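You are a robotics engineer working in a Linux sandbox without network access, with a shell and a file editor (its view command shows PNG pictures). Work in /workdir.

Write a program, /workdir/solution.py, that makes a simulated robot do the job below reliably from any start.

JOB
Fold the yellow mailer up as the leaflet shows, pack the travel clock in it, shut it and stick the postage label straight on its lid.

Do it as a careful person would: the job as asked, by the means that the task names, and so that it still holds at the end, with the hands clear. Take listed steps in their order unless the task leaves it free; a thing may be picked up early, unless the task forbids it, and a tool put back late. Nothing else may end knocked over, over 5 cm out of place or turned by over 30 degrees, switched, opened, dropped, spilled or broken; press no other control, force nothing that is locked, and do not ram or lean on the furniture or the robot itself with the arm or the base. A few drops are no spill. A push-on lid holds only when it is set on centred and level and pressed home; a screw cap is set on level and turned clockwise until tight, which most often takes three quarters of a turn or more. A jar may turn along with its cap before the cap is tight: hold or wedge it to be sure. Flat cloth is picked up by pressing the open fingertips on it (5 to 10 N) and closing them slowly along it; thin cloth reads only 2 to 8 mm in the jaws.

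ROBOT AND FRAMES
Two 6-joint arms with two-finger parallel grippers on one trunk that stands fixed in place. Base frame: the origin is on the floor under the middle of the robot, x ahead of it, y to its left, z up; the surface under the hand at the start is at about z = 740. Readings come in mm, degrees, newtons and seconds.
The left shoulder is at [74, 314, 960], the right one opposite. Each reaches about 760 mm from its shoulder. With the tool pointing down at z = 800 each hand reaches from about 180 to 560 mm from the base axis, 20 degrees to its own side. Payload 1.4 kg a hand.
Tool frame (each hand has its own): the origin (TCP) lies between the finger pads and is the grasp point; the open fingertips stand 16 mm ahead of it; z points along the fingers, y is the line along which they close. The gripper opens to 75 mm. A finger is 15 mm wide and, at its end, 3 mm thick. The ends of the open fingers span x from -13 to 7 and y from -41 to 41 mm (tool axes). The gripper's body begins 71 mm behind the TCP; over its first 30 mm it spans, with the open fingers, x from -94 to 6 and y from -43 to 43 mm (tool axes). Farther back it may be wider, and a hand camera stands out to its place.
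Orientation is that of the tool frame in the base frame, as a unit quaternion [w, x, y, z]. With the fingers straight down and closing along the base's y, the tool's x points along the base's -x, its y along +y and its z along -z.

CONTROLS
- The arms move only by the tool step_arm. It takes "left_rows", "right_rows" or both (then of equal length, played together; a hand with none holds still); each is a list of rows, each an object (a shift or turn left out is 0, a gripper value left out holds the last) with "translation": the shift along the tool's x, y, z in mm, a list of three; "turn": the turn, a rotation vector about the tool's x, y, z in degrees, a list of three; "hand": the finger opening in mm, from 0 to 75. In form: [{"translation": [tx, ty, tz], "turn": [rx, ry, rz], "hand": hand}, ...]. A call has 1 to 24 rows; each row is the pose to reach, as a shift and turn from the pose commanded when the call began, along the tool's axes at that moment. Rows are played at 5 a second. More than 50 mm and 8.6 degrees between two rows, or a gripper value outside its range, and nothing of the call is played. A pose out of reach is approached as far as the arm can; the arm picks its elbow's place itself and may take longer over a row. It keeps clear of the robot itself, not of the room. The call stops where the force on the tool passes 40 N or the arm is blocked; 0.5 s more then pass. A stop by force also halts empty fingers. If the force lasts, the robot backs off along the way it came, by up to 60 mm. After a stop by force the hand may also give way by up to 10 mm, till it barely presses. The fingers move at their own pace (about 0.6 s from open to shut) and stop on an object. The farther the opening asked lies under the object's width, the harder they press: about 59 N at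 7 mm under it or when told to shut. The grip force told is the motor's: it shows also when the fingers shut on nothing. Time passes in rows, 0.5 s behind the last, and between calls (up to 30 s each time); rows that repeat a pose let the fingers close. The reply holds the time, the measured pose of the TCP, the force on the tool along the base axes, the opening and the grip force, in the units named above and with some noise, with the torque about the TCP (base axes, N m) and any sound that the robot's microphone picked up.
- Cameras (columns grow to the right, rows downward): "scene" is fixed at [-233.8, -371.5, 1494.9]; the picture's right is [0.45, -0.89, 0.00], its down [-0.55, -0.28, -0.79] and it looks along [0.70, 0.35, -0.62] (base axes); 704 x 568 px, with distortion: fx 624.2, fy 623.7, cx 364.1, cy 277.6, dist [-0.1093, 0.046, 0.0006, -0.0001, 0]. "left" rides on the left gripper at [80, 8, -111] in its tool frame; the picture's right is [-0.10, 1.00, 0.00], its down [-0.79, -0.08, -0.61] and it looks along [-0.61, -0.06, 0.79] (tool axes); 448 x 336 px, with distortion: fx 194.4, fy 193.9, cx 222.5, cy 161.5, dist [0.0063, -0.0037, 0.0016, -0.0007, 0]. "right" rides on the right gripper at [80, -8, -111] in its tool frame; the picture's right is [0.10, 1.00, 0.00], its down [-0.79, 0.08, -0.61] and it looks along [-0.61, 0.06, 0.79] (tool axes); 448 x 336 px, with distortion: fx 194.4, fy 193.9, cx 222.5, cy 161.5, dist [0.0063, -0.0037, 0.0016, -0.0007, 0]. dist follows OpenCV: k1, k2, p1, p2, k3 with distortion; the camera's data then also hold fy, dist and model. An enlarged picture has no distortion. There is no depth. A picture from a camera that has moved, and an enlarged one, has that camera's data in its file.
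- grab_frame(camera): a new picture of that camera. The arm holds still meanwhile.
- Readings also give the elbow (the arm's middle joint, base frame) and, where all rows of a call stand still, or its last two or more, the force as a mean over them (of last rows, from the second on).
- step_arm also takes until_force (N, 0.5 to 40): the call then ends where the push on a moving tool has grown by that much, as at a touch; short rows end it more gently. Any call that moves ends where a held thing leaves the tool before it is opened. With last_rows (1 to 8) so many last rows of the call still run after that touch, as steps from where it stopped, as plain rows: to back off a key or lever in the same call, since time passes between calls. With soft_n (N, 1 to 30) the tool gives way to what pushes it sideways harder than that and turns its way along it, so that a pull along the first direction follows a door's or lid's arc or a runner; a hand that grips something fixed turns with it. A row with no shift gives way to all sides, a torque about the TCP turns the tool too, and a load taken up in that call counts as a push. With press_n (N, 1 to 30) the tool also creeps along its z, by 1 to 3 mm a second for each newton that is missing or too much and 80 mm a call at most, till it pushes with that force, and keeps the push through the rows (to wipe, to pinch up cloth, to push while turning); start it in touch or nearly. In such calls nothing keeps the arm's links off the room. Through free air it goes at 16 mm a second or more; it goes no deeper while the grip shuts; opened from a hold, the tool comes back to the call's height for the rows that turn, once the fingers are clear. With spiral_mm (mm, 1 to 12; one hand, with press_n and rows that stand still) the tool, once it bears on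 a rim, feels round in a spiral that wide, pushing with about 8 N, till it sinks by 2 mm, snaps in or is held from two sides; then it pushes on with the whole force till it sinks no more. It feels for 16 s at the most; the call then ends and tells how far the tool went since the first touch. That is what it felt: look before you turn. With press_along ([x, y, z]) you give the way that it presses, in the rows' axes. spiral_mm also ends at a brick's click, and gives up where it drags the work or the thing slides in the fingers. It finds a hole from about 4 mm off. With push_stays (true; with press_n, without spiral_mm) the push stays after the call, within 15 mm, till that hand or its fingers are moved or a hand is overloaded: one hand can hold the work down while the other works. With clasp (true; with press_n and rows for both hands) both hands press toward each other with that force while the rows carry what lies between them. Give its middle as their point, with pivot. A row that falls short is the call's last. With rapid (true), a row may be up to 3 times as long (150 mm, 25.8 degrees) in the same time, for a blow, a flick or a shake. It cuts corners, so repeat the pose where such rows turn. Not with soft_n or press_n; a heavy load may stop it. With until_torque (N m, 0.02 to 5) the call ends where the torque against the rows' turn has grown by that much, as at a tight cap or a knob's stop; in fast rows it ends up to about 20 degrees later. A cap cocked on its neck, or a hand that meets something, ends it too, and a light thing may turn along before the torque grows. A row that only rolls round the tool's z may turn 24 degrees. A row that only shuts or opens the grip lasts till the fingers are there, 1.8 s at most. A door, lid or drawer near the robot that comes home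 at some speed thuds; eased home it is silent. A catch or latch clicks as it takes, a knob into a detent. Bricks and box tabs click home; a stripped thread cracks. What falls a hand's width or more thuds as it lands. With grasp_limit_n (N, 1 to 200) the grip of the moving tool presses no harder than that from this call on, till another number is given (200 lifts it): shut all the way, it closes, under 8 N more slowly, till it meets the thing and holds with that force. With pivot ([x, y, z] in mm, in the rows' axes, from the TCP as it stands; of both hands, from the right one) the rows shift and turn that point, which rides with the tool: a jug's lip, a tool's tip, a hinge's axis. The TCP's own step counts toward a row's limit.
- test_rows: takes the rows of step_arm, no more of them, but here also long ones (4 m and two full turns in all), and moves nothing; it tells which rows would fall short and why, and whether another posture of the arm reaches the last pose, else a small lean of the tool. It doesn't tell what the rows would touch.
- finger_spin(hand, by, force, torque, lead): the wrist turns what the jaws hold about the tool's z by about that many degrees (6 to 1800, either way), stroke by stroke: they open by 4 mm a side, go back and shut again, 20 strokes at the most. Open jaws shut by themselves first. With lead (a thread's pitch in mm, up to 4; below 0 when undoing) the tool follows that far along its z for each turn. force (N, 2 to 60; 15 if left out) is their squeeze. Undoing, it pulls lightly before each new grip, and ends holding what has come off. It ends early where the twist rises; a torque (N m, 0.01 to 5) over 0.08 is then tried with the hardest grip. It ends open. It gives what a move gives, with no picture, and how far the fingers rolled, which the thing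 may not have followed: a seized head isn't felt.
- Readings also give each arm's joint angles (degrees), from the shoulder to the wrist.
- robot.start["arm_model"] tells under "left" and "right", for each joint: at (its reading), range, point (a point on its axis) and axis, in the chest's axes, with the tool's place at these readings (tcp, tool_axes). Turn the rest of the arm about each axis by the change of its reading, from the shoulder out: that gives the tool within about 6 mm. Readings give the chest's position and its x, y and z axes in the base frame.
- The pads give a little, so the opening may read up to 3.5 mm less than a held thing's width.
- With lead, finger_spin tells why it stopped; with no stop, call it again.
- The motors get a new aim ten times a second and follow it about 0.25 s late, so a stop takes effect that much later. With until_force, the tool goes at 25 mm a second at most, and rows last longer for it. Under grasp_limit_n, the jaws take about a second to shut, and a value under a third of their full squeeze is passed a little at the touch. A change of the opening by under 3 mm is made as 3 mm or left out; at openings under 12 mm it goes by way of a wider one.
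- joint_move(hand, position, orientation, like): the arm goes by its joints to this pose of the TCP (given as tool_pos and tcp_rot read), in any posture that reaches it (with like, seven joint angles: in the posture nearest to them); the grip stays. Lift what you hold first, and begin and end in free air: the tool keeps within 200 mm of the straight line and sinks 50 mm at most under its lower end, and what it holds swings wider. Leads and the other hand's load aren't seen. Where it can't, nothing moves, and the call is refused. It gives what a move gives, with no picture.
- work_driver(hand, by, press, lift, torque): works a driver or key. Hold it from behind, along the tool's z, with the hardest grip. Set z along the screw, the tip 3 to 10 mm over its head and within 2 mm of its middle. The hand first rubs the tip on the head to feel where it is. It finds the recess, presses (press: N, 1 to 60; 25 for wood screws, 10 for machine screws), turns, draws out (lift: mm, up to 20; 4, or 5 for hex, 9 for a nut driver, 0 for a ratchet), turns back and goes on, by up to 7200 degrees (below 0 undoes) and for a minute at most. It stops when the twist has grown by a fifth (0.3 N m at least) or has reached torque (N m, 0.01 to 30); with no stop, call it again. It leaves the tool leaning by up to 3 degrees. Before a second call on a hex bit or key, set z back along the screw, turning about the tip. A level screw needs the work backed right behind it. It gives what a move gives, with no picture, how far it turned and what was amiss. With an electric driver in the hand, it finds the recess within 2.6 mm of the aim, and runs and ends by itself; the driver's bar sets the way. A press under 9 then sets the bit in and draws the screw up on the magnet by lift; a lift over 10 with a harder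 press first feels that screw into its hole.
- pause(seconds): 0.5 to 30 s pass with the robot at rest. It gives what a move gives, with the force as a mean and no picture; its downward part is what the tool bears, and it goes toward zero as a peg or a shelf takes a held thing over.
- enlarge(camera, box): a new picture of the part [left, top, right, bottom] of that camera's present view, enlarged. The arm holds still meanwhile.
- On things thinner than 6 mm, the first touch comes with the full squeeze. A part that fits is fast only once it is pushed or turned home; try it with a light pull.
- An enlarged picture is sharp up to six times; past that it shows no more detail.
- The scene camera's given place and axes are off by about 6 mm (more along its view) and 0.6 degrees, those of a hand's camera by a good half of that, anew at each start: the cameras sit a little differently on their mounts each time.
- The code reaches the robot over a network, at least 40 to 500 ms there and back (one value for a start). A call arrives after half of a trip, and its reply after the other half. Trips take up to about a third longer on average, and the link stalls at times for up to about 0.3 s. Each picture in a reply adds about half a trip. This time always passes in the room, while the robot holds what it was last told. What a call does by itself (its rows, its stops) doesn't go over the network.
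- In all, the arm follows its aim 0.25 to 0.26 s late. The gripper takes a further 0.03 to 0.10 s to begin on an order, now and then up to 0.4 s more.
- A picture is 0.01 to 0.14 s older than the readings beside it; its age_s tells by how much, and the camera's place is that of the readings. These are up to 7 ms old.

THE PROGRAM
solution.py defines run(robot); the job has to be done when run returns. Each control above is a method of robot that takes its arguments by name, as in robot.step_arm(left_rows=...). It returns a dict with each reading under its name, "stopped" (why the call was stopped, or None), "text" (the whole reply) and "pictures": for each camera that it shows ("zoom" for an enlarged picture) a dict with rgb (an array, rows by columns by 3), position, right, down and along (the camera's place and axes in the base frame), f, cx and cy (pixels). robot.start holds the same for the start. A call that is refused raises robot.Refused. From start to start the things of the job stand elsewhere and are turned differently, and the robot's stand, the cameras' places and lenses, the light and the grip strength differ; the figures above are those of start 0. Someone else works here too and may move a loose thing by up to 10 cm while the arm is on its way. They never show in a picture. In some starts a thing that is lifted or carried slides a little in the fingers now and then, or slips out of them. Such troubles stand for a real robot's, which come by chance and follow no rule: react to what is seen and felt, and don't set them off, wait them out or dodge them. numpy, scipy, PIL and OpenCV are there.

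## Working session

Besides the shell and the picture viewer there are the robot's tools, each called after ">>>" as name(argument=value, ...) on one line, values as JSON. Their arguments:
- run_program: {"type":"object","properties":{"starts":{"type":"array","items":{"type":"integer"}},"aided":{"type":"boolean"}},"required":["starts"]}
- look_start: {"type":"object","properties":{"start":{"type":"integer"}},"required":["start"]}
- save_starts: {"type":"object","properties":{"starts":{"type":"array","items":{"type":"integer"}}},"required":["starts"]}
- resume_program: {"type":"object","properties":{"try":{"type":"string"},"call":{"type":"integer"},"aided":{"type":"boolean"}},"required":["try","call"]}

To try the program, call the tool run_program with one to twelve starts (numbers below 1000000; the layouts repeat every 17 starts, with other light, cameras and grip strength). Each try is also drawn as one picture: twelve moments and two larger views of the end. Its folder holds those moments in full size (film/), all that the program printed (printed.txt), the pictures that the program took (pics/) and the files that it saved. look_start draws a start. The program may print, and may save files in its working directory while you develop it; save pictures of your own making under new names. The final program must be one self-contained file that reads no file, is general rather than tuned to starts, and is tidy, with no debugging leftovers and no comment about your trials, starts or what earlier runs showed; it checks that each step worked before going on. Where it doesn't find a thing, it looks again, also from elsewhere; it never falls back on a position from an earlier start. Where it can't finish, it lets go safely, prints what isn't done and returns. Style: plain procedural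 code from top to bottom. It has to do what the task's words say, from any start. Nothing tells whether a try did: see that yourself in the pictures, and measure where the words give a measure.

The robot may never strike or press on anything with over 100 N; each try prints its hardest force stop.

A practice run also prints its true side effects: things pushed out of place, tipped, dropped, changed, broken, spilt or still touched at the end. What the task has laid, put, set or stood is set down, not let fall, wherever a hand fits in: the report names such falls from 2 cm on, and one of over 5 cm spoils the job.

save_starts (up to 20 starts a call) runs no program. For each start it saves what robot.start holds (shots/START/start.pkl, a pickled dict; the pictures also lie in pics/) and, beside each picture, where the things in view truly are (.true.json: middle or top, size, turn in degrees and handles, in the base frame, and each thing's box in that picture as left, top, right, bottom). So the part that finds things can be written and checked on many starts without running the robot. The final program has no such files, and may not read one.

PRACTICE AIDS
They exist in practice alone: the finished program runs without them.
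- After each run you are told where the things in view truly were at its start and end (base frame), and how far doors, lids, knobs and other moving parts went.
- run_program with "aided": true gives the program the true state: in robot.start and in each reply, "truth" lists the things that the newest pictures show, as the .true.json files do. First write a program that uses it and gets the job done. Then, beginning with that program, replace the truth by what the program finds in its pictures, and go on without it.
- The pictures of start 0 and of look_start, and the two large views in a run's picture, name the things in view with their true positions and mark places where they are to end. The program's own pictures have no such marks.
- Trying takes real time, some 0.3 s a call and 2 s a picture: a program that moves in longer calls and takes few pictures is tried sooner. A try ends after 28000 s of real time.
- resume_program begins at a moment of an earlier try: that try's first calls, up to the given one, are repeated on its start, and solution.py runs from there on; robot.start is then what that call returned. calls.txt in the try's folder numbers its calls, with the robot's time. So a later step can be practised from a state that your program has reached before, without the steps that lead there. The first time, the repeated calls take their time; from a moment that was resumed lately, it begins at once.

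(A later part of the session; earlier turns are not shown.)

>>> run_program(starts=[17,21,24,26,27,29], aided=true)

```text
start 17: the program ran to its end; ended at 1147 s after 530 calls; force stops 1, the hardest at 40 N; side effects: none; picture: runs/087_start17/film.png
truly, at the start (base frame, mm): yellow mailer middle [297.0, 98.0, 741.0], turned -72.0 degrees; travel clock middle [406.0, 403.0, 752.0], turned -163.0 degrees; yellow mailer inside top [300.0, 99.0, 743.0], turned -72.0 degrees; postage label middle [423.0, -301.0, 815.0], turned -68.0 degrees; letter box door of flat 8 middle [242.0, -546.0, 1007.0], turned to 0.0 degrees (shut 0.0, open 88.0); letter flap of flat 8 middle [242.0, -546.0, 1040.0], turned to -0.0 degrees (shut 0.0, open 80.0); letter box lock of flat 7 middle [412.0, -560.0, 990.0], turned to 0.0 degrees (shut 0.0, open 90.0); letter box door of flat 7 middle [512.0, -546.0, 1007.0], turned to 0.0 degrees (shut 0.0, open 88.0); letter flap of flat 7 middle [512.0, -546.0, 1040.0], turned to -0.0 degrees (shut 0.0, open 80.0); label feeder middle [461.0, -285.0, 777.0], turned -68.0 degrees; yellow mailer left inner wall middle [246.0, 256.0, 741.0], turned to 0.0 degrees (shut 90.0, open 0.0); yellow mailer left wall top middle [254.0, 231.0, 741.0], turned to -0.0 degrees (shut 90.0, open 0.0); yellow mailer left outer wall middle [262.0, 205.0, 741.0], turned to -0.0 degrees (shut 90.0, open 0.0); yellow mailer left back ear middle [335.0, 222.0, 741.0], turned to 0.0 degrees (shut 90.0, open 0.0); yellow mailer left front ear middle [193.0, 177.0, 741.0], turned to -0.0 degrees (shut 90.0, open 0.0); yellow mailer left lid wing middle [412.0, 233.0, 741.0], turned to 0.0 degrees (shut 90.0, open 0.0)
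truly, at the end (base frame, mm): yellow mailer middle [363.0, 45.0, 741.0], turned -90.0 degrees; yellow mailer inside top [367.0, 45.0, 743.0], turned -90.0 degrees; postage label middle [363.0, 26.0, 789.0], turned -90.0 degrees; yellow mailer right wall top middle [363.0, -40.0, 789.0], turned to 92.3 degrees (shut 90.0, open 0.0); label feeder middle [461.0, -285.0, 777.0], turned -68.0 degrees; yellow mailer left wall top middle [363.0, 130.0, 790.0], turned to 90.4 degrees (shut 90.0, open 0.0); yellow mailer right outer wall middle [363.0, -44.0, 766.0], turned to 89.4 degrees (shut 90.0, open 0.0); yellow mailer right lid wing middle [363.0, -33.0, 770.0], turned to 88.6 degrees (shut 90.0, open 0.0); yellow mailer right inner wall middle [363.0, -37.0, 766.0], turned to 86.9 degrees (shut 90.0, open 0.0); yellow mailer left outer wall middle [363.0, 133.0, 766.0], turned to 89.4 degrees (shut 90.0, open 0.0); yellow mailer left lid wing middle [363.0, 122.0, 770.0], turned to 88.6 degrees (shut 90.0, open 0.0); yellow mailer left inner wall middle [363.0, 126.0, 766.0], turned to 88.8 degrees (shut 90.0, open 0.0); yellow mailer right back ear middle [392.0, -40.0, 764.0], turned to 89.4 degrees (shut 90.0, open 0.0); letter box door of flat 8 middle [242.0, -546.0, 1007.0], turned to 0.0 degrees (shut 0.0, open 88.0); letter flap of flat 8 middle [242.0, -546.0, 1040.0], turned to -0.0 degrees (shut 0.0, open 80.0); yellow mailer lid middle [363.0, 45.0, 787.0], turned to 91.5 degrees (shut 90.0, open 0.0)
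truly, parts that move: letter box door of flat 8 turns from 0 (shut) to 88 (open) degrees: 0 at the start, 0 to 0 on the way, 0 at the end; letter flap of flat 8 turns from 0 (shut) to 80 (open) degrees: -0 at the start, -0 to -0 on the way, -0 at the end; letter box lock of flat 7 turns from 0 (shut) to 90 (open) degrees: 0 at the start, 0 to 0 on the way, 0 at the end; letter box door of flat 7 turns from 0 (shut) to 88 (open) degrees: 0 at the start, 0 to 0 on the way, 0 at the end; letter flap of flat 7 turns from 0 (shut) to 80 (open) degrees: -0 at the start, -0 to -0 on the way, -0 at the end; yellow mailer left inner wall turns from 90 (shut) to 0 (open) degrees: 0 at the start, 0 to 121.7 on the way, 88.8 at the end; yellow mailer left wall top turns from 90 (shut) to 0 (open) degrees: -0 at the start, -0.2 to 92.9 on the way, 90.4 at the end; yellow mailer left outer wall turns from 90 (shut) to 0 (open) degrees: -0 at the start, -0 to 93.4 on the way, 89.4 at the end
The mailer is folded, packed, shut and labelled.

start 21: the program ran to its end; ended at 1061 s after 484 calls; force stops 0; side effects: none; picture: runs/087_start21/film.png
truly, at the start (base frame, mm): yellow mailer middle [437.0, 10.0, 741.0], turned -120.0 degrees; travel clock middle [442.0, 261.0, 752.0], turned 127.0 degrees; yellow mailer inside top [440.0, 8.0, 743.0], turned -120.0 degrees; postage label middle [559.0, -329.0, 815.0], turned -101.0 degrees; yellow mailer right inner wall middle [354.0, -134.0, 741.0], turned to 0.0 degrees (shut 90.0, open 0.0); yellow mailer right wall top middle [367.0, -111.0, 741.0], turned to 0.0 degrees (shut 90.0, open 0.0); yellow mailer right outer wall middle [381.0, -87.0, 741.0], turned to -0.0 degrees (shut 90.0, open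 0.0); yellow mailer right back ear middle [448.0, -119.0, 741.0], turned to 0.0 degrees (shut 90.0, open 0.0); yellow mailer right front ear middle [319.0, -46.0, 741.0], turned to -0.0 degrees (shut 90.0, open 0.0); yellow mailer right lid wing middle [521.0, -146.0, 741.0], turned to 0.0 degrees (shut 90.0, open 0.0); yellow mailer front wall middle [372.0, 48.0, 741.0], turned to 0.0 degrees (shut 90.0, open 0.0); yellow mailer back wall middle [502.0, -27.0, 741.0], turned to -0.0 degrees (shut 90.0, open 0.0); yellow mailer left front ear middle [426.0, 140.0, 741.0], turned to -0.0 degrees (shut 90.0, open 0.0); yellow mailer lid middle [566.0, -64.0, 741.0], turned to -0.0 degrees (shut 90.0, open 0.0); label feeder middle [599.0, -336.0, 777.0], turned -101.0 degrees; yellow mailer left outer wall middle [493.0, 108.0, 741.0], turned to -0.0 degrees (shut 90.0, open 0.0)
truly, at the end (base frame, mm): yellow mailer middle [392.0, 27.0, 741.0], turned -91.0 degrees; yellow mailer inside top [396.0, 27.0, 743.0], turned -91.0 degrees; postage label middle [394.0, 3.0, 789.0], turned -92.0 degrees; yellow mailer right wall top middle [390.0, -58.0, 789.0], turned to 92.0 degrees (shut 90.0, open 0.0); yellow mailer right outer wall middle [390.0, -61.0, 766.0], turned to 89.4 degrees (shut 90.0, open 0.0); yellow mailer right lid wing middle [391.0, -50.0, 770.0], turned to 88.6 degrees (shut 90.0, open 0.0); yellow mailer right inner wall middle [391.0, -54.0, 766.0], turned to 87.1 degrees (shut 90.0, open 0.0); yellow mailer left wall top middle [394.0, 113.0, 790.0], turned to 89.9 degrees (shut 90.0, open 0.0); yellow mailer right back ear middle [419.0, -58.0, 764.0], turned to 89.4 degrees (shut 90.0, open 0.0); yellow mailer left outer wall middle [394.0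, 116.0, 766.0], turned to 89.4 degrees (shut 90.0, open 0.0); yellow mailer left inner wall middle [394.0, 109.0, 766.0], turned to 89.2 degrees (shut 90.0, open 0.0); yellow mailer left lid wing middle [394.0, 105.0, 770.0], turned to 88.6 degrees (shut 90.0, open 0.0); yellow mailer lid middle [393.0, 27.0, 787.0], turned to 91.5 degrees (shut 90.0, open 0.0); yellow mailer front wall middle [341.0, 29.0, 765.0], turned to 89.3 degrees (shut 90.0, open 0.0); yellow mailer tuck flap middle [344.0, 28.0, 764.0], turned to 88.0 degrees (shut 90.0, open 0.0); yellow mailer back wall middle [443.0, 26.0, 766.0], turned to 91.2 degrees (shut 90.0, open 0.0)
truly, parts that move: yellow mailer right inner wall turns from 90 (shut) to 0 (open) degrees: 0 at the start, 0 to 108.8 on the way, 87.1 at the end; yellow mailer right wall top turns from 90 (shut) to 0 (open) degrees: 0 at the start, 0 to 98.7 on the way, 92 at the end; yellow mailer right outer wall turns from 90 (shut) to 0 (open) degrees: -0 at the start, -0 to 90.6 on the way, 89.4 at the end; yellow mailer right back ear turns from 90 (shut) to 0 (open) degrees: 0 at the start, -6.8 to 136.4 on the way, 89.4 at the end; yellow mailer right front ear turns from 90 (shut) to 0 (open) degrees: -0 at the start, -1.6 to 139.2 on the way, 89.4 at the end; yellow mailer right lid wing turns from 90 (shut) to 0 (open) degrees: 0 at the start, 0 to 142 on the way, 88.6 at the end; yellow mailer front wall turns from 90 (shut) to 0 (open) degrees: 0 at the start, 0 to 135.1 on the way, 89.3 at the end; yellow mailer back wall turns from 90 (shut) to 0 (open) degrees: -0 at the start, -0 to 91.6 on the way, 91.2 at the end
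The mailer is folded, packed, shut and labelled.

start 24: the program ran to its end; ended at 1077 s after 482 calls; force stops 0; side effects: none; picture: runs/087_start24/film.png
truly, at the start (base frame, mm): yellow mailer middle [334.0, 7.0, 741.0], turned 6.0 degrees; travel clock middle [397.0, 360.0, 752.0], turned 127.0 degrees; yellow mailer inside top [334.0, 11.0, 743.0], turned 6.0 degrees; postage label middle [414.0, -267.0, 815.0], turned -68.0 degrees; yellow mailer left front ear middle [235.0, -78.0, 741.0], turned to -0.0 degrees (shut 90.0, open 0.0); yellow mailer lid middle [319.0, 156.0, 741.0], turned to -0.0 degrees (shut 90.0, open 0.0); yellow mailer tuck flap middle [312.0, 226.0, 741.0], turned to 0.0 degrees (shut 90.0, open 0.0); yellow mailer left outer wall middle [222.0, -4.0, 741.0], turned to -0.0 degrees (shut 90.0, open 0.0); yellow mailer front wall middle [342.0, -68.0, 741.0], turned to 0.0 degrees (shut 90.0, open 0.0); yellow mailer left lid wing middle [225.0, 147.0, 741.0], turned to 0.0 degrees (shut 90.0, open 0.0); yellow mailer left wall top middle [195.0, -7.0, 741.0], turned to -0.0 degrees (shut 90.0, open 0.0); yellow mailer back wall middle [327.0, 82.0, 741.0], turned to -0.0 degrees (shut 90.0, open 0.0); yellow mailer left inner wall middle [169.0, -10.0, 741.0], turned to -0.0 degrees (shut 90.0, open 0.0); yellow mailer left back ear middle [220.0, 70.0, 741.0], turned to 0.0 degrees (shut 90.0, open 0.0); yellow mailer right lid wing middle [413.0, 166.0, 741.0], turned to 0.0 degrees (shut 90.0, open 0.0); yellow mailer right back ear middle [433.0, 92.0, 741.0], turned to 0.0 degrees (shut 90.0, open 0.0)
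truly, at the end (base frame, mm): yellow mailer middle [380.0, 68.0, 741.0], turned -87.0 degrees; yellow mailer inside top [384.0, 68.0, 743.0], turned -87.0 degrees; postage label middle [385.0, 46.0, 789.0], turned -88.0 degrees; label feeder middle [452.0, -252.0, 777.0], turned -68.0 degrees; yellow mailer left wall top middle [376.0, 153.0, 790.0], turned to 86.4 degrees (shut 90.0, open 0.0); yellow mailer left outer wall middle [376.0, 157.0, 766.0], turned to 89.4 degrees (shut 90.0, open 0.0); yellow mailer left lid wing middle [377.0, 146.0, 770.0], turned to 88.6 degrees (shut 90.0, open 0.0); yellow mailer left inner wall middle [377.0, 150.0, 767.0], turned to 92.7 degrees (shut 90.0, open 0.0); yellow mailer right wall top middle [384.0, -17.0, 789.0], turned to 92.0 degrees (shut 90.0, open 0.0); yellow mailer right outer wall middle [384.0, -20.0, 766.0], turned to 89.4 degrees (shut 90.0, open 0.0); yellow mailer right lid wing middle [384.0, -9.0, 770.0], turned to 88.6 degrees (shut 90.0, open 0.0); yellow mailer right inner wall middle [384.0, -13.0, 766.0], turned to 87.2 degrees (shut 90.0, open 0.0); yellow mailer right back ear middle [413.0, -15.0, 764.0], turned to 89.4 degrees (shut 90.0, open 0.0); yellow mailer lid middle [381.0, 68.0, 787.0], turned to 91.5 degrees (shut 90.0, open 0.0); letter box door of flat 8 middle [242.0, -546.0, 1007.0], turned to 0.0 degrees (shut 0.0, open 88.0); yellow mailer front wall middle [329.0, 66.0, 765.0], turned to 89.3 degrees (shut 90.0, open 0.0)
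truly, parts that move: yellow mailer left front ear turns from 90 (shut) to 0 (open) degrees: -0 at the start, -1.4 to 145.1 on the way, 89.4 at the end; yellow mailer lid turns from 90 (shut) to 0 (open) degrees: -0 at the start, -4.9 to 91.5 on the way, 91.5 at the end; yellow mailer tuck flap turns from 90 (shut) to 0 (open) degrees: 0 at the start, -1.2 to 130 on the way, 88 at the end; yellow mailer left outer wall turns from 90 (shut) to 0 (open) degrees: -0 at the start, -0 to 92.5 on the way, 89.4 at the end; yellow mailer front wall turns from 90 (shut) to 0 (open) degrees: 0 at the start, 0 to 134.8 on the way, 89.3 at the end; yellow mailer left lid wing turns from 90 (shut) to 0 (open) degrees: 0 at the start, -22.1 to 143 on the way, 88.6 at the end; yellow mailer left wall top turns from 90 (shut) to 0 (open) degrees: -0 at the start, -0.2 to 89.5 on the way, 86.4 at the end; yellow mailer back wall turns from 90 (shut) to 0 (open) degrees: -0 at the start, -0 to 91.6 on the way, 91.2 at the end
The mailer is folded, packed, shut and labelled.

start 26: the program ran to its end; ended at 967 s after 482 calls; force stops 0; side effects: none; picture: runs/087_start26/film.png
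truly, at the start (base frame, mm): yellow mailer middle [428.0, -49.0, 741.0], turned -89.0 degrees; travel clock middle [496.0, 345.0, 752.0], turned 95.0 degrees; yellow mailer inside top [432.0, -49.0, 743.0], turned -89.0 degrees; postage label middle [583.0, -326.0, 815.0], turned -109.0 degrees; letter box lock of flat 8 middle [292.0, -610.0, 990.0], turned to 0.0 degrees (shut 0.0, open 90.0); letter box door of flat 8 middle [392.0, -596.0, 1007.0], turned to 0.0 degrees (shut 0.0, open 88.0); letter flap of flat 8 middle [392.0, -596.0, 1040.0], turned to -0.0 degrees (shut 0.0, open 80.0); yellow mailer left front ear middle [351.0, 56.0, 741.0], turned to -0.0 degrees (shut 90.0, open 0.0); yellow mailer left inner wall middle [424.0, 117.0, 741.0], turned to 0.0 degrees (shut 90.0, open 0.0); yellow mailer left wall top middle [425.0, 91.0, 741.0], turned to -0.0 degrees (shut 90.0, open 0.0); yellow mailer left outer wall middle [425.0, 64.0, 741.0], turned to -0.0 degrees (shut 90.0, open 0.0); yellow mailer front wall middle [353.0, -51.0, 741.0], turned to 0.0 degrees (shut 90.0, open 0.0); letter box lock of flat 7 middle [562.0, -610.0, 990.0], turned to 0.0 degrees (shut 0.0, open 90.0); yellow mailer left back ear middle [499.0, 60.0, 741.0], turned to 0.0 degrees (shut 90.0, open 0.0); yellow mailer right inner wall middle [431.0, -215.0, 741.0], turned to 0.0 degrees (shut 90.0, open 0.0); yellow mailer right front ear middle [356.0, -158.0, 741.0], turned to -0.0 degrees (shut 90.0, open 0.0)
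truly, at the end (base frame, mm): yellow mailer middle [398.0, 49.0, 741.0], turned -88.0 degrees; yellow mailer inside top [402.0, 49.0, 743.0], turned -88.0 degrees; postage label middle [399.0, 31.0, 789.0], turned -88.0 degrees; yellow mailer left wall top middle [396.0, 134.0, 790.0], turned to 87.8 degrees (shut 90.0, open 0.0); yellow mailer right wall top middle [401.0, -36.0, 789.0], turned to 92.2 degrees (shut 90.0, open 0.0); yellow mailer left outer wall middle [396.0, 137.0, 766.0], turned to 89.4 degrees (shut 90.0, open 0.0); yellow mailer left inner wall middle [396.0, 130.0, 767.0], turned to 91.4 degrees (shut 90.0, open 0.0); yellow mailer left lid wing middle [397.0, 126.0, 770.0], turned to 88.6 degrees (shut 90.0, open 0.0); yellow mailer right outer wall middle [401.0, -40.0, 766.0], turned to 89.4 degrees (shut 90.0, open 0.0); yellow mailer right lid wing middle [401.0, -28.0, 770.0], turned to 88.6 degrees (shut 90.0, open 0.0); yellow mailer right inner wall middle [401.0, -32.0, 766.0], turned to 87.0 degrees (shut 90.0, open 0.0); yellow mailer right back ear middle [430.0, -35.0, 764.0], turned to 89.4 degrees (shut 90.0, open 0.0); yellow mailer lid middle [399.0, 49.0, 787.0], turned to 91.4 degrees (shut 90.0, open 0.0); yellow mailer front wall middle [347.0, 48.0, 765.0], turned to 89.3 degrees (shut 90.0, open 0.0); yellow mailer tuck flap middle [350.0, 47.0, 764.0], turned to 88.0 degrees (shut 90.0, open 0.0); yellow mailer back wall middle [449.0, 50.0, 766.0], turned to 91.2 degrees (shut 90.0, open 0.0)
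truly, parts that move: letter box lock of flat 8 turns from 0 (shut) to 90 (open) degrees: 0 at the start, 0 to 0 on the way, 0 at the end; letter box door of flat 8 turns from 0 (shut) to 88 (open) degrees: 0 at the start, 0 to 0 on the way, 0 at the end; letter flap of flat 8 turns from 0 (shut) to 80 (open) degrees: -0 at the start, -0 to -0 on the way, -0 at the end; yellow mailer left front ear turns from 90 (shut) to 0 (open) degrees: -0 at the start, -0 to 140.5 on the way, 89.4 at the end; yellow mailer left inner wall turns from 90 (shut) to 0 (open) degrees: 0 at the start, 0 to 123.2 on the way, 91.4 at the end; yellow mailer left wall top turns from 90 (shut) to 0 (open) degrees: -0 at the start, -0.1 to 90.7 on the way, 87.8 at the end; yellow mailer left outer wall turns from 90 (shut) to 0 (open) degrees: -0 at the start, -0 to 92.8 on the way, 89.4 at the end; yellow mailer front wall turns from 90 (shut) to 0 (open) degrees: 0 at the start, 0 to 133 on the way, 89.3 at the end
The mailer is folded, packed, shut and labelled.

start 27: the program ran to its end; ended at 1111 s after 501 calls; force stops 0; side effects: none; picture: runs/087_start27/film.png
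truly, at the start (base frame, mm): yellow mailer middle [270.0, 215.0, 741.0], turned -96.0 degrees; travel clock middle [319.0, 456.0, 752.0], turned 26.0 degrees; yellow mailer inside top [274.0, 215.0, 743.0], turned -96.0 degrees; postage label middle [411.0, -120.0, 815.0], turned -87.0 degrees; yellow mailer left wall top middle [285.0, 354.0, 741.0], turned to -0.0 degrees (shut 90.0, open 0.0); yellow mailer left inner wall middle [288.0, 381.0, 741.0], turned to 0.0 degrees (shut 90.0, open 0.0); yellow mailer left outer wall middle [282.0, 327.0, 741.0], turned to -0.0 degrees (shut 90.0, open 0.0); yellow mailer right inner wall middle [252.0, 50.0, 741.0], turned to 0.0 degrees (shut 90.0, open 0.0); yellow mailer left back ear middle [355.0, 314.0, 741.0], turned to 0.0 degrees (shut 90.0, open 0.0); yellow mailer right wall top middle [255.0, 76.0, 741.0], turned to 0.0 degrees (shut 90.0, open 0.0); yellow mailer left front ear middle [208.0, 329.0, 741.0], turned to -0.0 degrees (shut 90.0, open 0.0); yellow mailer right outer wall middle [258.0, 103.0, 741.0], turned to -0.0 degrees (shut 90.0, open 0.0); yellow mailer right back ear middle [332.0, 101.0, 741.0], turned to 0.0 degrees (shut 90.0, open 0.0); yellow mailer left lid wing middle [430.0, 293.0, 741.0], turned to 0.0 degrees (shut 90.0, open 0.0); yellow mailer right front ear middle [185.0, 117.0, 741.0], turned to -0.0 degrees (shut 90.0, open 0.0); yellow mailer back wall middle [345.0, 207.0, 741.0], turned to -0.0 degrees (shut 90.0, open 0.0)
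truly, at the end (base frame, mm): yellow mailer middle [380.0, 85.0, 741.0], turned -87.0 degrees; yellow mailer inside top [384.0, 85.0, 743.0], turned -87.0 degrees; postage label middle [383.0, 67.0, 789.0], turned -87.0 degrees; yellow mailer left wall top middle [376.0, 170.0, 790.0], turned to 86.8 degrees (shut 90.0, open 0.0); letter box door of flat 8 middle [192.0, -446.0, 1007.0], turned to 0.0 degrees (shut 0.0, open 88.0); letter flap of flat 8 middle [192.0, -446.0, 1040.0], turned to -0.0 degrees (shut 0.0, open 80.0); yellow mailer left outer wall middle [376.0, 174.0, 766.0], turned to 89.4 degrees (shut 90.0, open 0.0); letter box door of flat 7 middle [462.0, -446.0, 1007.0], turned to 0.0 degrees (shut 0.0, open 88.0); yellow mailer left lid wing middle [377.0, 162.0, 770.0], turned to 88.6 degrees (shut 90.0, open 0.0); yellow mailer left inner wall middle [376.0, 166.0, 767.0], turned to 92.3 degrees (shut 90.0, open 0.0); letter flap of flat 7 middle [462.0, -446.0, 1040.0], turned to -0.0 degrees (shut 0.0, open 80.0); label feeder middle [452.0, -118.0, 777.0], turned -87.0 degrees; letter box door of flat 6 middle [192.0, -446.0, 1132.0], turned to 0.0 degrees (shut 0.0, open 88.0); letter box door of flat 5 middle [462.0, -446.0, 1132.0], turned to 0.0 degrees (shut 0.0, open 88.0); yellow mailer right wall top middle [384.0, 0.0, 790.0], turned to 84.1 degrees (shut 90.0, open 0.0); yellow mailer lid middle [381.0, 85.0, 787.0], turned to 91.5 degrees (shut 90.0, open 0.0)
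truly, parts that move: yellow mailer left wall top turns from 90 (shut) to 0 (open) degrees: -0 at the start, -0.1 to 90.2 on the way, 86.8 at the end; yellow mailer left inner wall turns from 90 (shut) to 0 (open) degrees: 0 at the start, 0 to 122.6 on the way, 92.3 at the end; yellow mailer left outer wall turns from 90 (shut) to 0 (open) degrees: -0 at the start, -0 to 94.6 on the way, 89.4 at the end; yellow mailer right inner wall turns from 90 (shut) to 0 (open) degrees: 0 at the start, 0 to 103.3 on the way, 95 at the end; yellow mailer left back ear turns from 90 (shut) to 0 (open) degrees: 0 at the start, -5.9 to 131.6 on the way, 89.4 at the end; yellow mailer right wall top turns from 90 (shut) to 0 (open) degrees: 0 at the start, 0 to 98.3 on the way, 84.1 at the end; yellow mailer left front ear turns from 90 (shut) to 0 (open) degrees: -0 at the start, -1.1 to 149.3 on the way, 89.4 at the end; yellow mailer right outer wall turns from 90 (shut) to 0 (open) degrees: -0 at the start, -0 to 90.5 on the way, 89.4 at the end
The mailer is folded, packed, shut and labelled.

start 29: the program ran to its end; ended at 1145 s after 524 calls; force stops 1, the hardest at 48 N; side effects: none; picture: runs/087_start29/film.png
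truly, at the start (base frame, mm): yellow mailer middle [368.0, -20.0, 741.0], turned -113.0 degrees; travel clock middle [423.0, 353.0, 752.0], turned 50.0 degrees; yellow mailer inside top [371.0, -22.0, 743.0], turned -113.0 degrees; postage label middle [492.0, -296.0, 815.0], turned -70.0 degrees; letter box door of flat 8 middle [292.0, -596.0, 1007.0], turned to 0.0 degrees (shut 0.0, open 88.0); letter flap of flat 8 middle [292.0, -596.0, 1040.0], turned to -0.0 degrees (shut 0.0, open 80.0); letter box door of flat 6 middle [292.0, -596.0, 1132.0], turned to 0.0 degrees (shut 0.0, open 88.0); yellow mailer left front ear middle [341.0, 107.0, 741.0], turned to -0.0 degrees (shut 90.0, open 0.0); letter flap of flat 6 middle [292.0, -596.0, 1165.0], turned to -0.0 degrees (shut 0.0, open 80.0); yellow mailer left outer wall middle [412.0, 84.0, 741.0], turned to -0.0 degrees (shut 90.0, open 0.0); yellow mailer left wall top middle [422.0, 109.0, 741.0], turned to -0.0 degrees (shut 90.0, open 0.0); letter box lock of flat 7 middle [462.0, -610.0, 990.0], turned to 0.0 degrees (shut 0.0, open 90.0); yellow mailer front wall middle [299.0, 9.0, 741.0], turned to 0.0 degrees (shut 90.0, open 0.0); yellow mailer left inner wall middle [433.0, 133.0, 741.0], turned to 0.0 degrees (shut 90.0, open 0.0); letter box lock of flat 5 middle [462.0, -610.0, 1115.0], turned to 0.0 degrees (shut 0.0, open 90.0); yellow mailer left back ear middle [478.0, 50.0, 741.0], turned to 0.0 degrees (shut 90.0, open 0.0)
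truly, at the end (base frame, mm): yellow mailer middle [385.0, 52.0, 741.0], turned -88.0 degrees; yellow mailer inside top [389.0, 52.0, 743.0], turned -88.0 degrees; postage label middle [386.0, 31.0, 789.0], turned -88.0 degrees; yellow mailer left wall top middle [381.0, 137.0, 790.0], turned to 89.0 degrees (shut 90.0, open 0.0); yellow mailer right wall top middle [388.0, -33.0, 789.0], turned to 92.4 degrees (shut 90.0, open 0.0); yellow mailer left outer wall middle [381.0, 141.0, 766.0], turned to 89.4 degrees (shut 90.0, open 0.0); yellow mailer left lid wing middle [382.0, 129.0, 770.0], turned to 88.6 degrees (shut 90.0, open 0.0); yellow mailer left inner wall middle [382.0, 133.0, 766.0], turned to 90.2 degrees (shut 90.0, open 0.0); yellow mailer right outer wall middle [388.0, -36.0, 766.0], turned to 89.4 degrees (shut 90.0, open 0.0); yellow mailer right lid wing middle [388.0, -25.0, 770.0], turned to 88.6 degrees (shut 90.0, open 0.0); yellow mailer right inner wall middle [388.0, -29.0, 766.0], turned to 86.7 degrees (shut 90.0, open 0.0); yellow mailer right back ear middle [417.0, -32.0, 764.0], turned to 89.4 degrees (shut 90.0, open 0.0); label feeder middle [530.0, -282.0, 777.0], turned -70.0 degrees; yellow mailer lid middle [385.0, 52.0, 787.0], turned to 91.5 degrees (shut 90.0, open 0.0); yellow mailer front wall middle [333.0, 50.0, 765.0], turned to 89.3 degrees (shut 90.0, open 0.0); yellow mailer tuck flap middle [336.0, 50.0, 764.0], turned to 88.0 degrees (shut 90.0, open 0.0)
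truly, parts that move: letter box door of flat 8 turns from 0 (shut) to 88 (open) degrees: 0 at the start, 0 to 0 on the way, 0 at the end; letter flap of flat 8 turns from 0 (shut) to 80 (open) degrees: -0 at the start, -0 to -0 on the way, -0 at the end; letter box door of flat 6 turns from 0 (shut) to 88 (open) degrees: 0 at the start, 0 to 0 on the way, 0 at the end; yellow mailer left front ear turns from 90 (shut) to 0 (open) degrees: -0 at the start, -1.8 to 140.3 on the way, 89.4 at the end; letter flap of flat 6 turns from 0 (shut) to 80 (open) degrees: -0 at the start, -0 to -0 on the way, -0 at the end; yellow mailer left outer wall turns from 90 (shut) to 0 (open) degrees: -0 at the start, -0.1 to 94.9 on the way, 89.4 at the end; yellow mailer left wall top turns from 90 (shut) to 0 (open) degrees: -0 at the start, -0.1 to 90.7 on the way, 89 at the end; letter box lock of flat 7 turns from 0 (shut) to 90 (open) degrees: 0 at the start, 0 to 0 on the way, 0 at the end
The mailer is folded, packed, shut and labelled.
```

```bash
cd /workdir && sed -i "s/and not re.search(r'e\\\\(-?\[56\]\\\\d .\*o(39|40)\\\\.',l)/and not re.search(r'e\\\\(-?[56]\\\\d .*o(39|40)\\\\.| t[45]\\\\d [|] F=[45]',l)/" dig; ./dig 87 20 7
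```

```text
087_start17 cal30 [0 29 145 365 50] drag47 cal104 wing114 brk136 back148 back160 front174 SLIDE182 earL226 earL246 earR266 raiseL280 rollL290 seatL320 seatL336 seatL341 raiseR358 rollR369 seatR379 pack402 fwL416 fwR430 tuck454 lid481 press489 take505 lay519
  inspect #196 L(-147 -44 35) e(-20 6 19) f(0 -1 2) o51.8 R(43 -10 4) e(-2 2 1) f(0 0 0) o24.1 M 377 49 741 y-90 t0 | stopped in row 12 (left hand):  at 40 N 
  ear #215 L(-67 -35 22) e(-1 -21 -11) f(0 1 2) o32.0 | F=94 lfe=15
  seat #335 L(-70 -2 5) e(20 1 -7) f(-5 2 -15) o17.3 M 383 26 741 y-90 t0 | L=-4 lt=87 li=94
087_start21 cal29 [277 -36 21 365 21] drag55 cal112 wing122 brk144 back156 front170 SLIDE178 earL204 earR224 raiseL238 rollL248 seatL278 seatL283 SLIDE293 raiseR308 rollR319 seatR329 pack352 fwL366 fwR380 tuck404 lid431 press439 take459 lay473
  seat #282 L(-71 -6 4) e(20 -3 -9) f(-5 1 -14) o17.3 M 391 0 742 y-88 t0 | L=-5 lt=93 li=88
087_start24 cal29 [0 63 109 365 63] drag56 cal113 wing123 brk145 back157 front171 SLIDE179 earL206 earR226 raiseL240 rollL250 seatL280 seatL285 SLIDE295 raiseR310 rollR321 seatR331 pack354 fwL368 fwR382 tuck406 lid433 press441 take457 lay471

087_start26 cal29 [334 -61 129 380 50] drag52 cal109 wing119 brk141 back153 front167 SLIDE175 earL201 earR221 raiseL235 rollL245 seatL275 seatL280 SLIDE290 raiseR305 rollR316 seatR326 pack349 fwL362 fwR376 tuck400 lid427 press435 take457 lay471

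087_start27 cal29 [0 193 181 365 193] MVCLK59 drag67 cal125 wing135 brk157 back169 front183 SLIDE191 earL217 earR237 raiseL251 rollL261 seatL291 seatL296 SLIDE306 raiseR321 rollR332 seatR342 SLIDE352 pack373 fwL387 fwR401 tuck425 lid452 press460 take476 lay490

087_start29 cal29 [242 13 101 365 50] drag46 cal103 wing113 brk135 back147 front161 SLIDE169 earL213 earL233 earR253 raiseL267 rollL277 seatL307 seatL323 seatL328 SLIDE338 raiseR353 rollR364 seatR374 pack397 fwL410 fwR424 tuck448 lid475 press483 take499 lay513
  inspect #183 L(-147 -49 28) e(-20 1 11) f(0 -2 4) o52.1 R(44 -11 4) e(-1 1 1) f(0 0 0) o24.0 M 391 46 741 y-92 t0 | F=61 stopped in row 12 (left hand):  at 48 N 
  ear #202 L(-100 -22 21) e(-35 -5 -13) f(11 2 -5) o32.6 M 391 45 741 y-92 t0 | F=93 lfe=64
```

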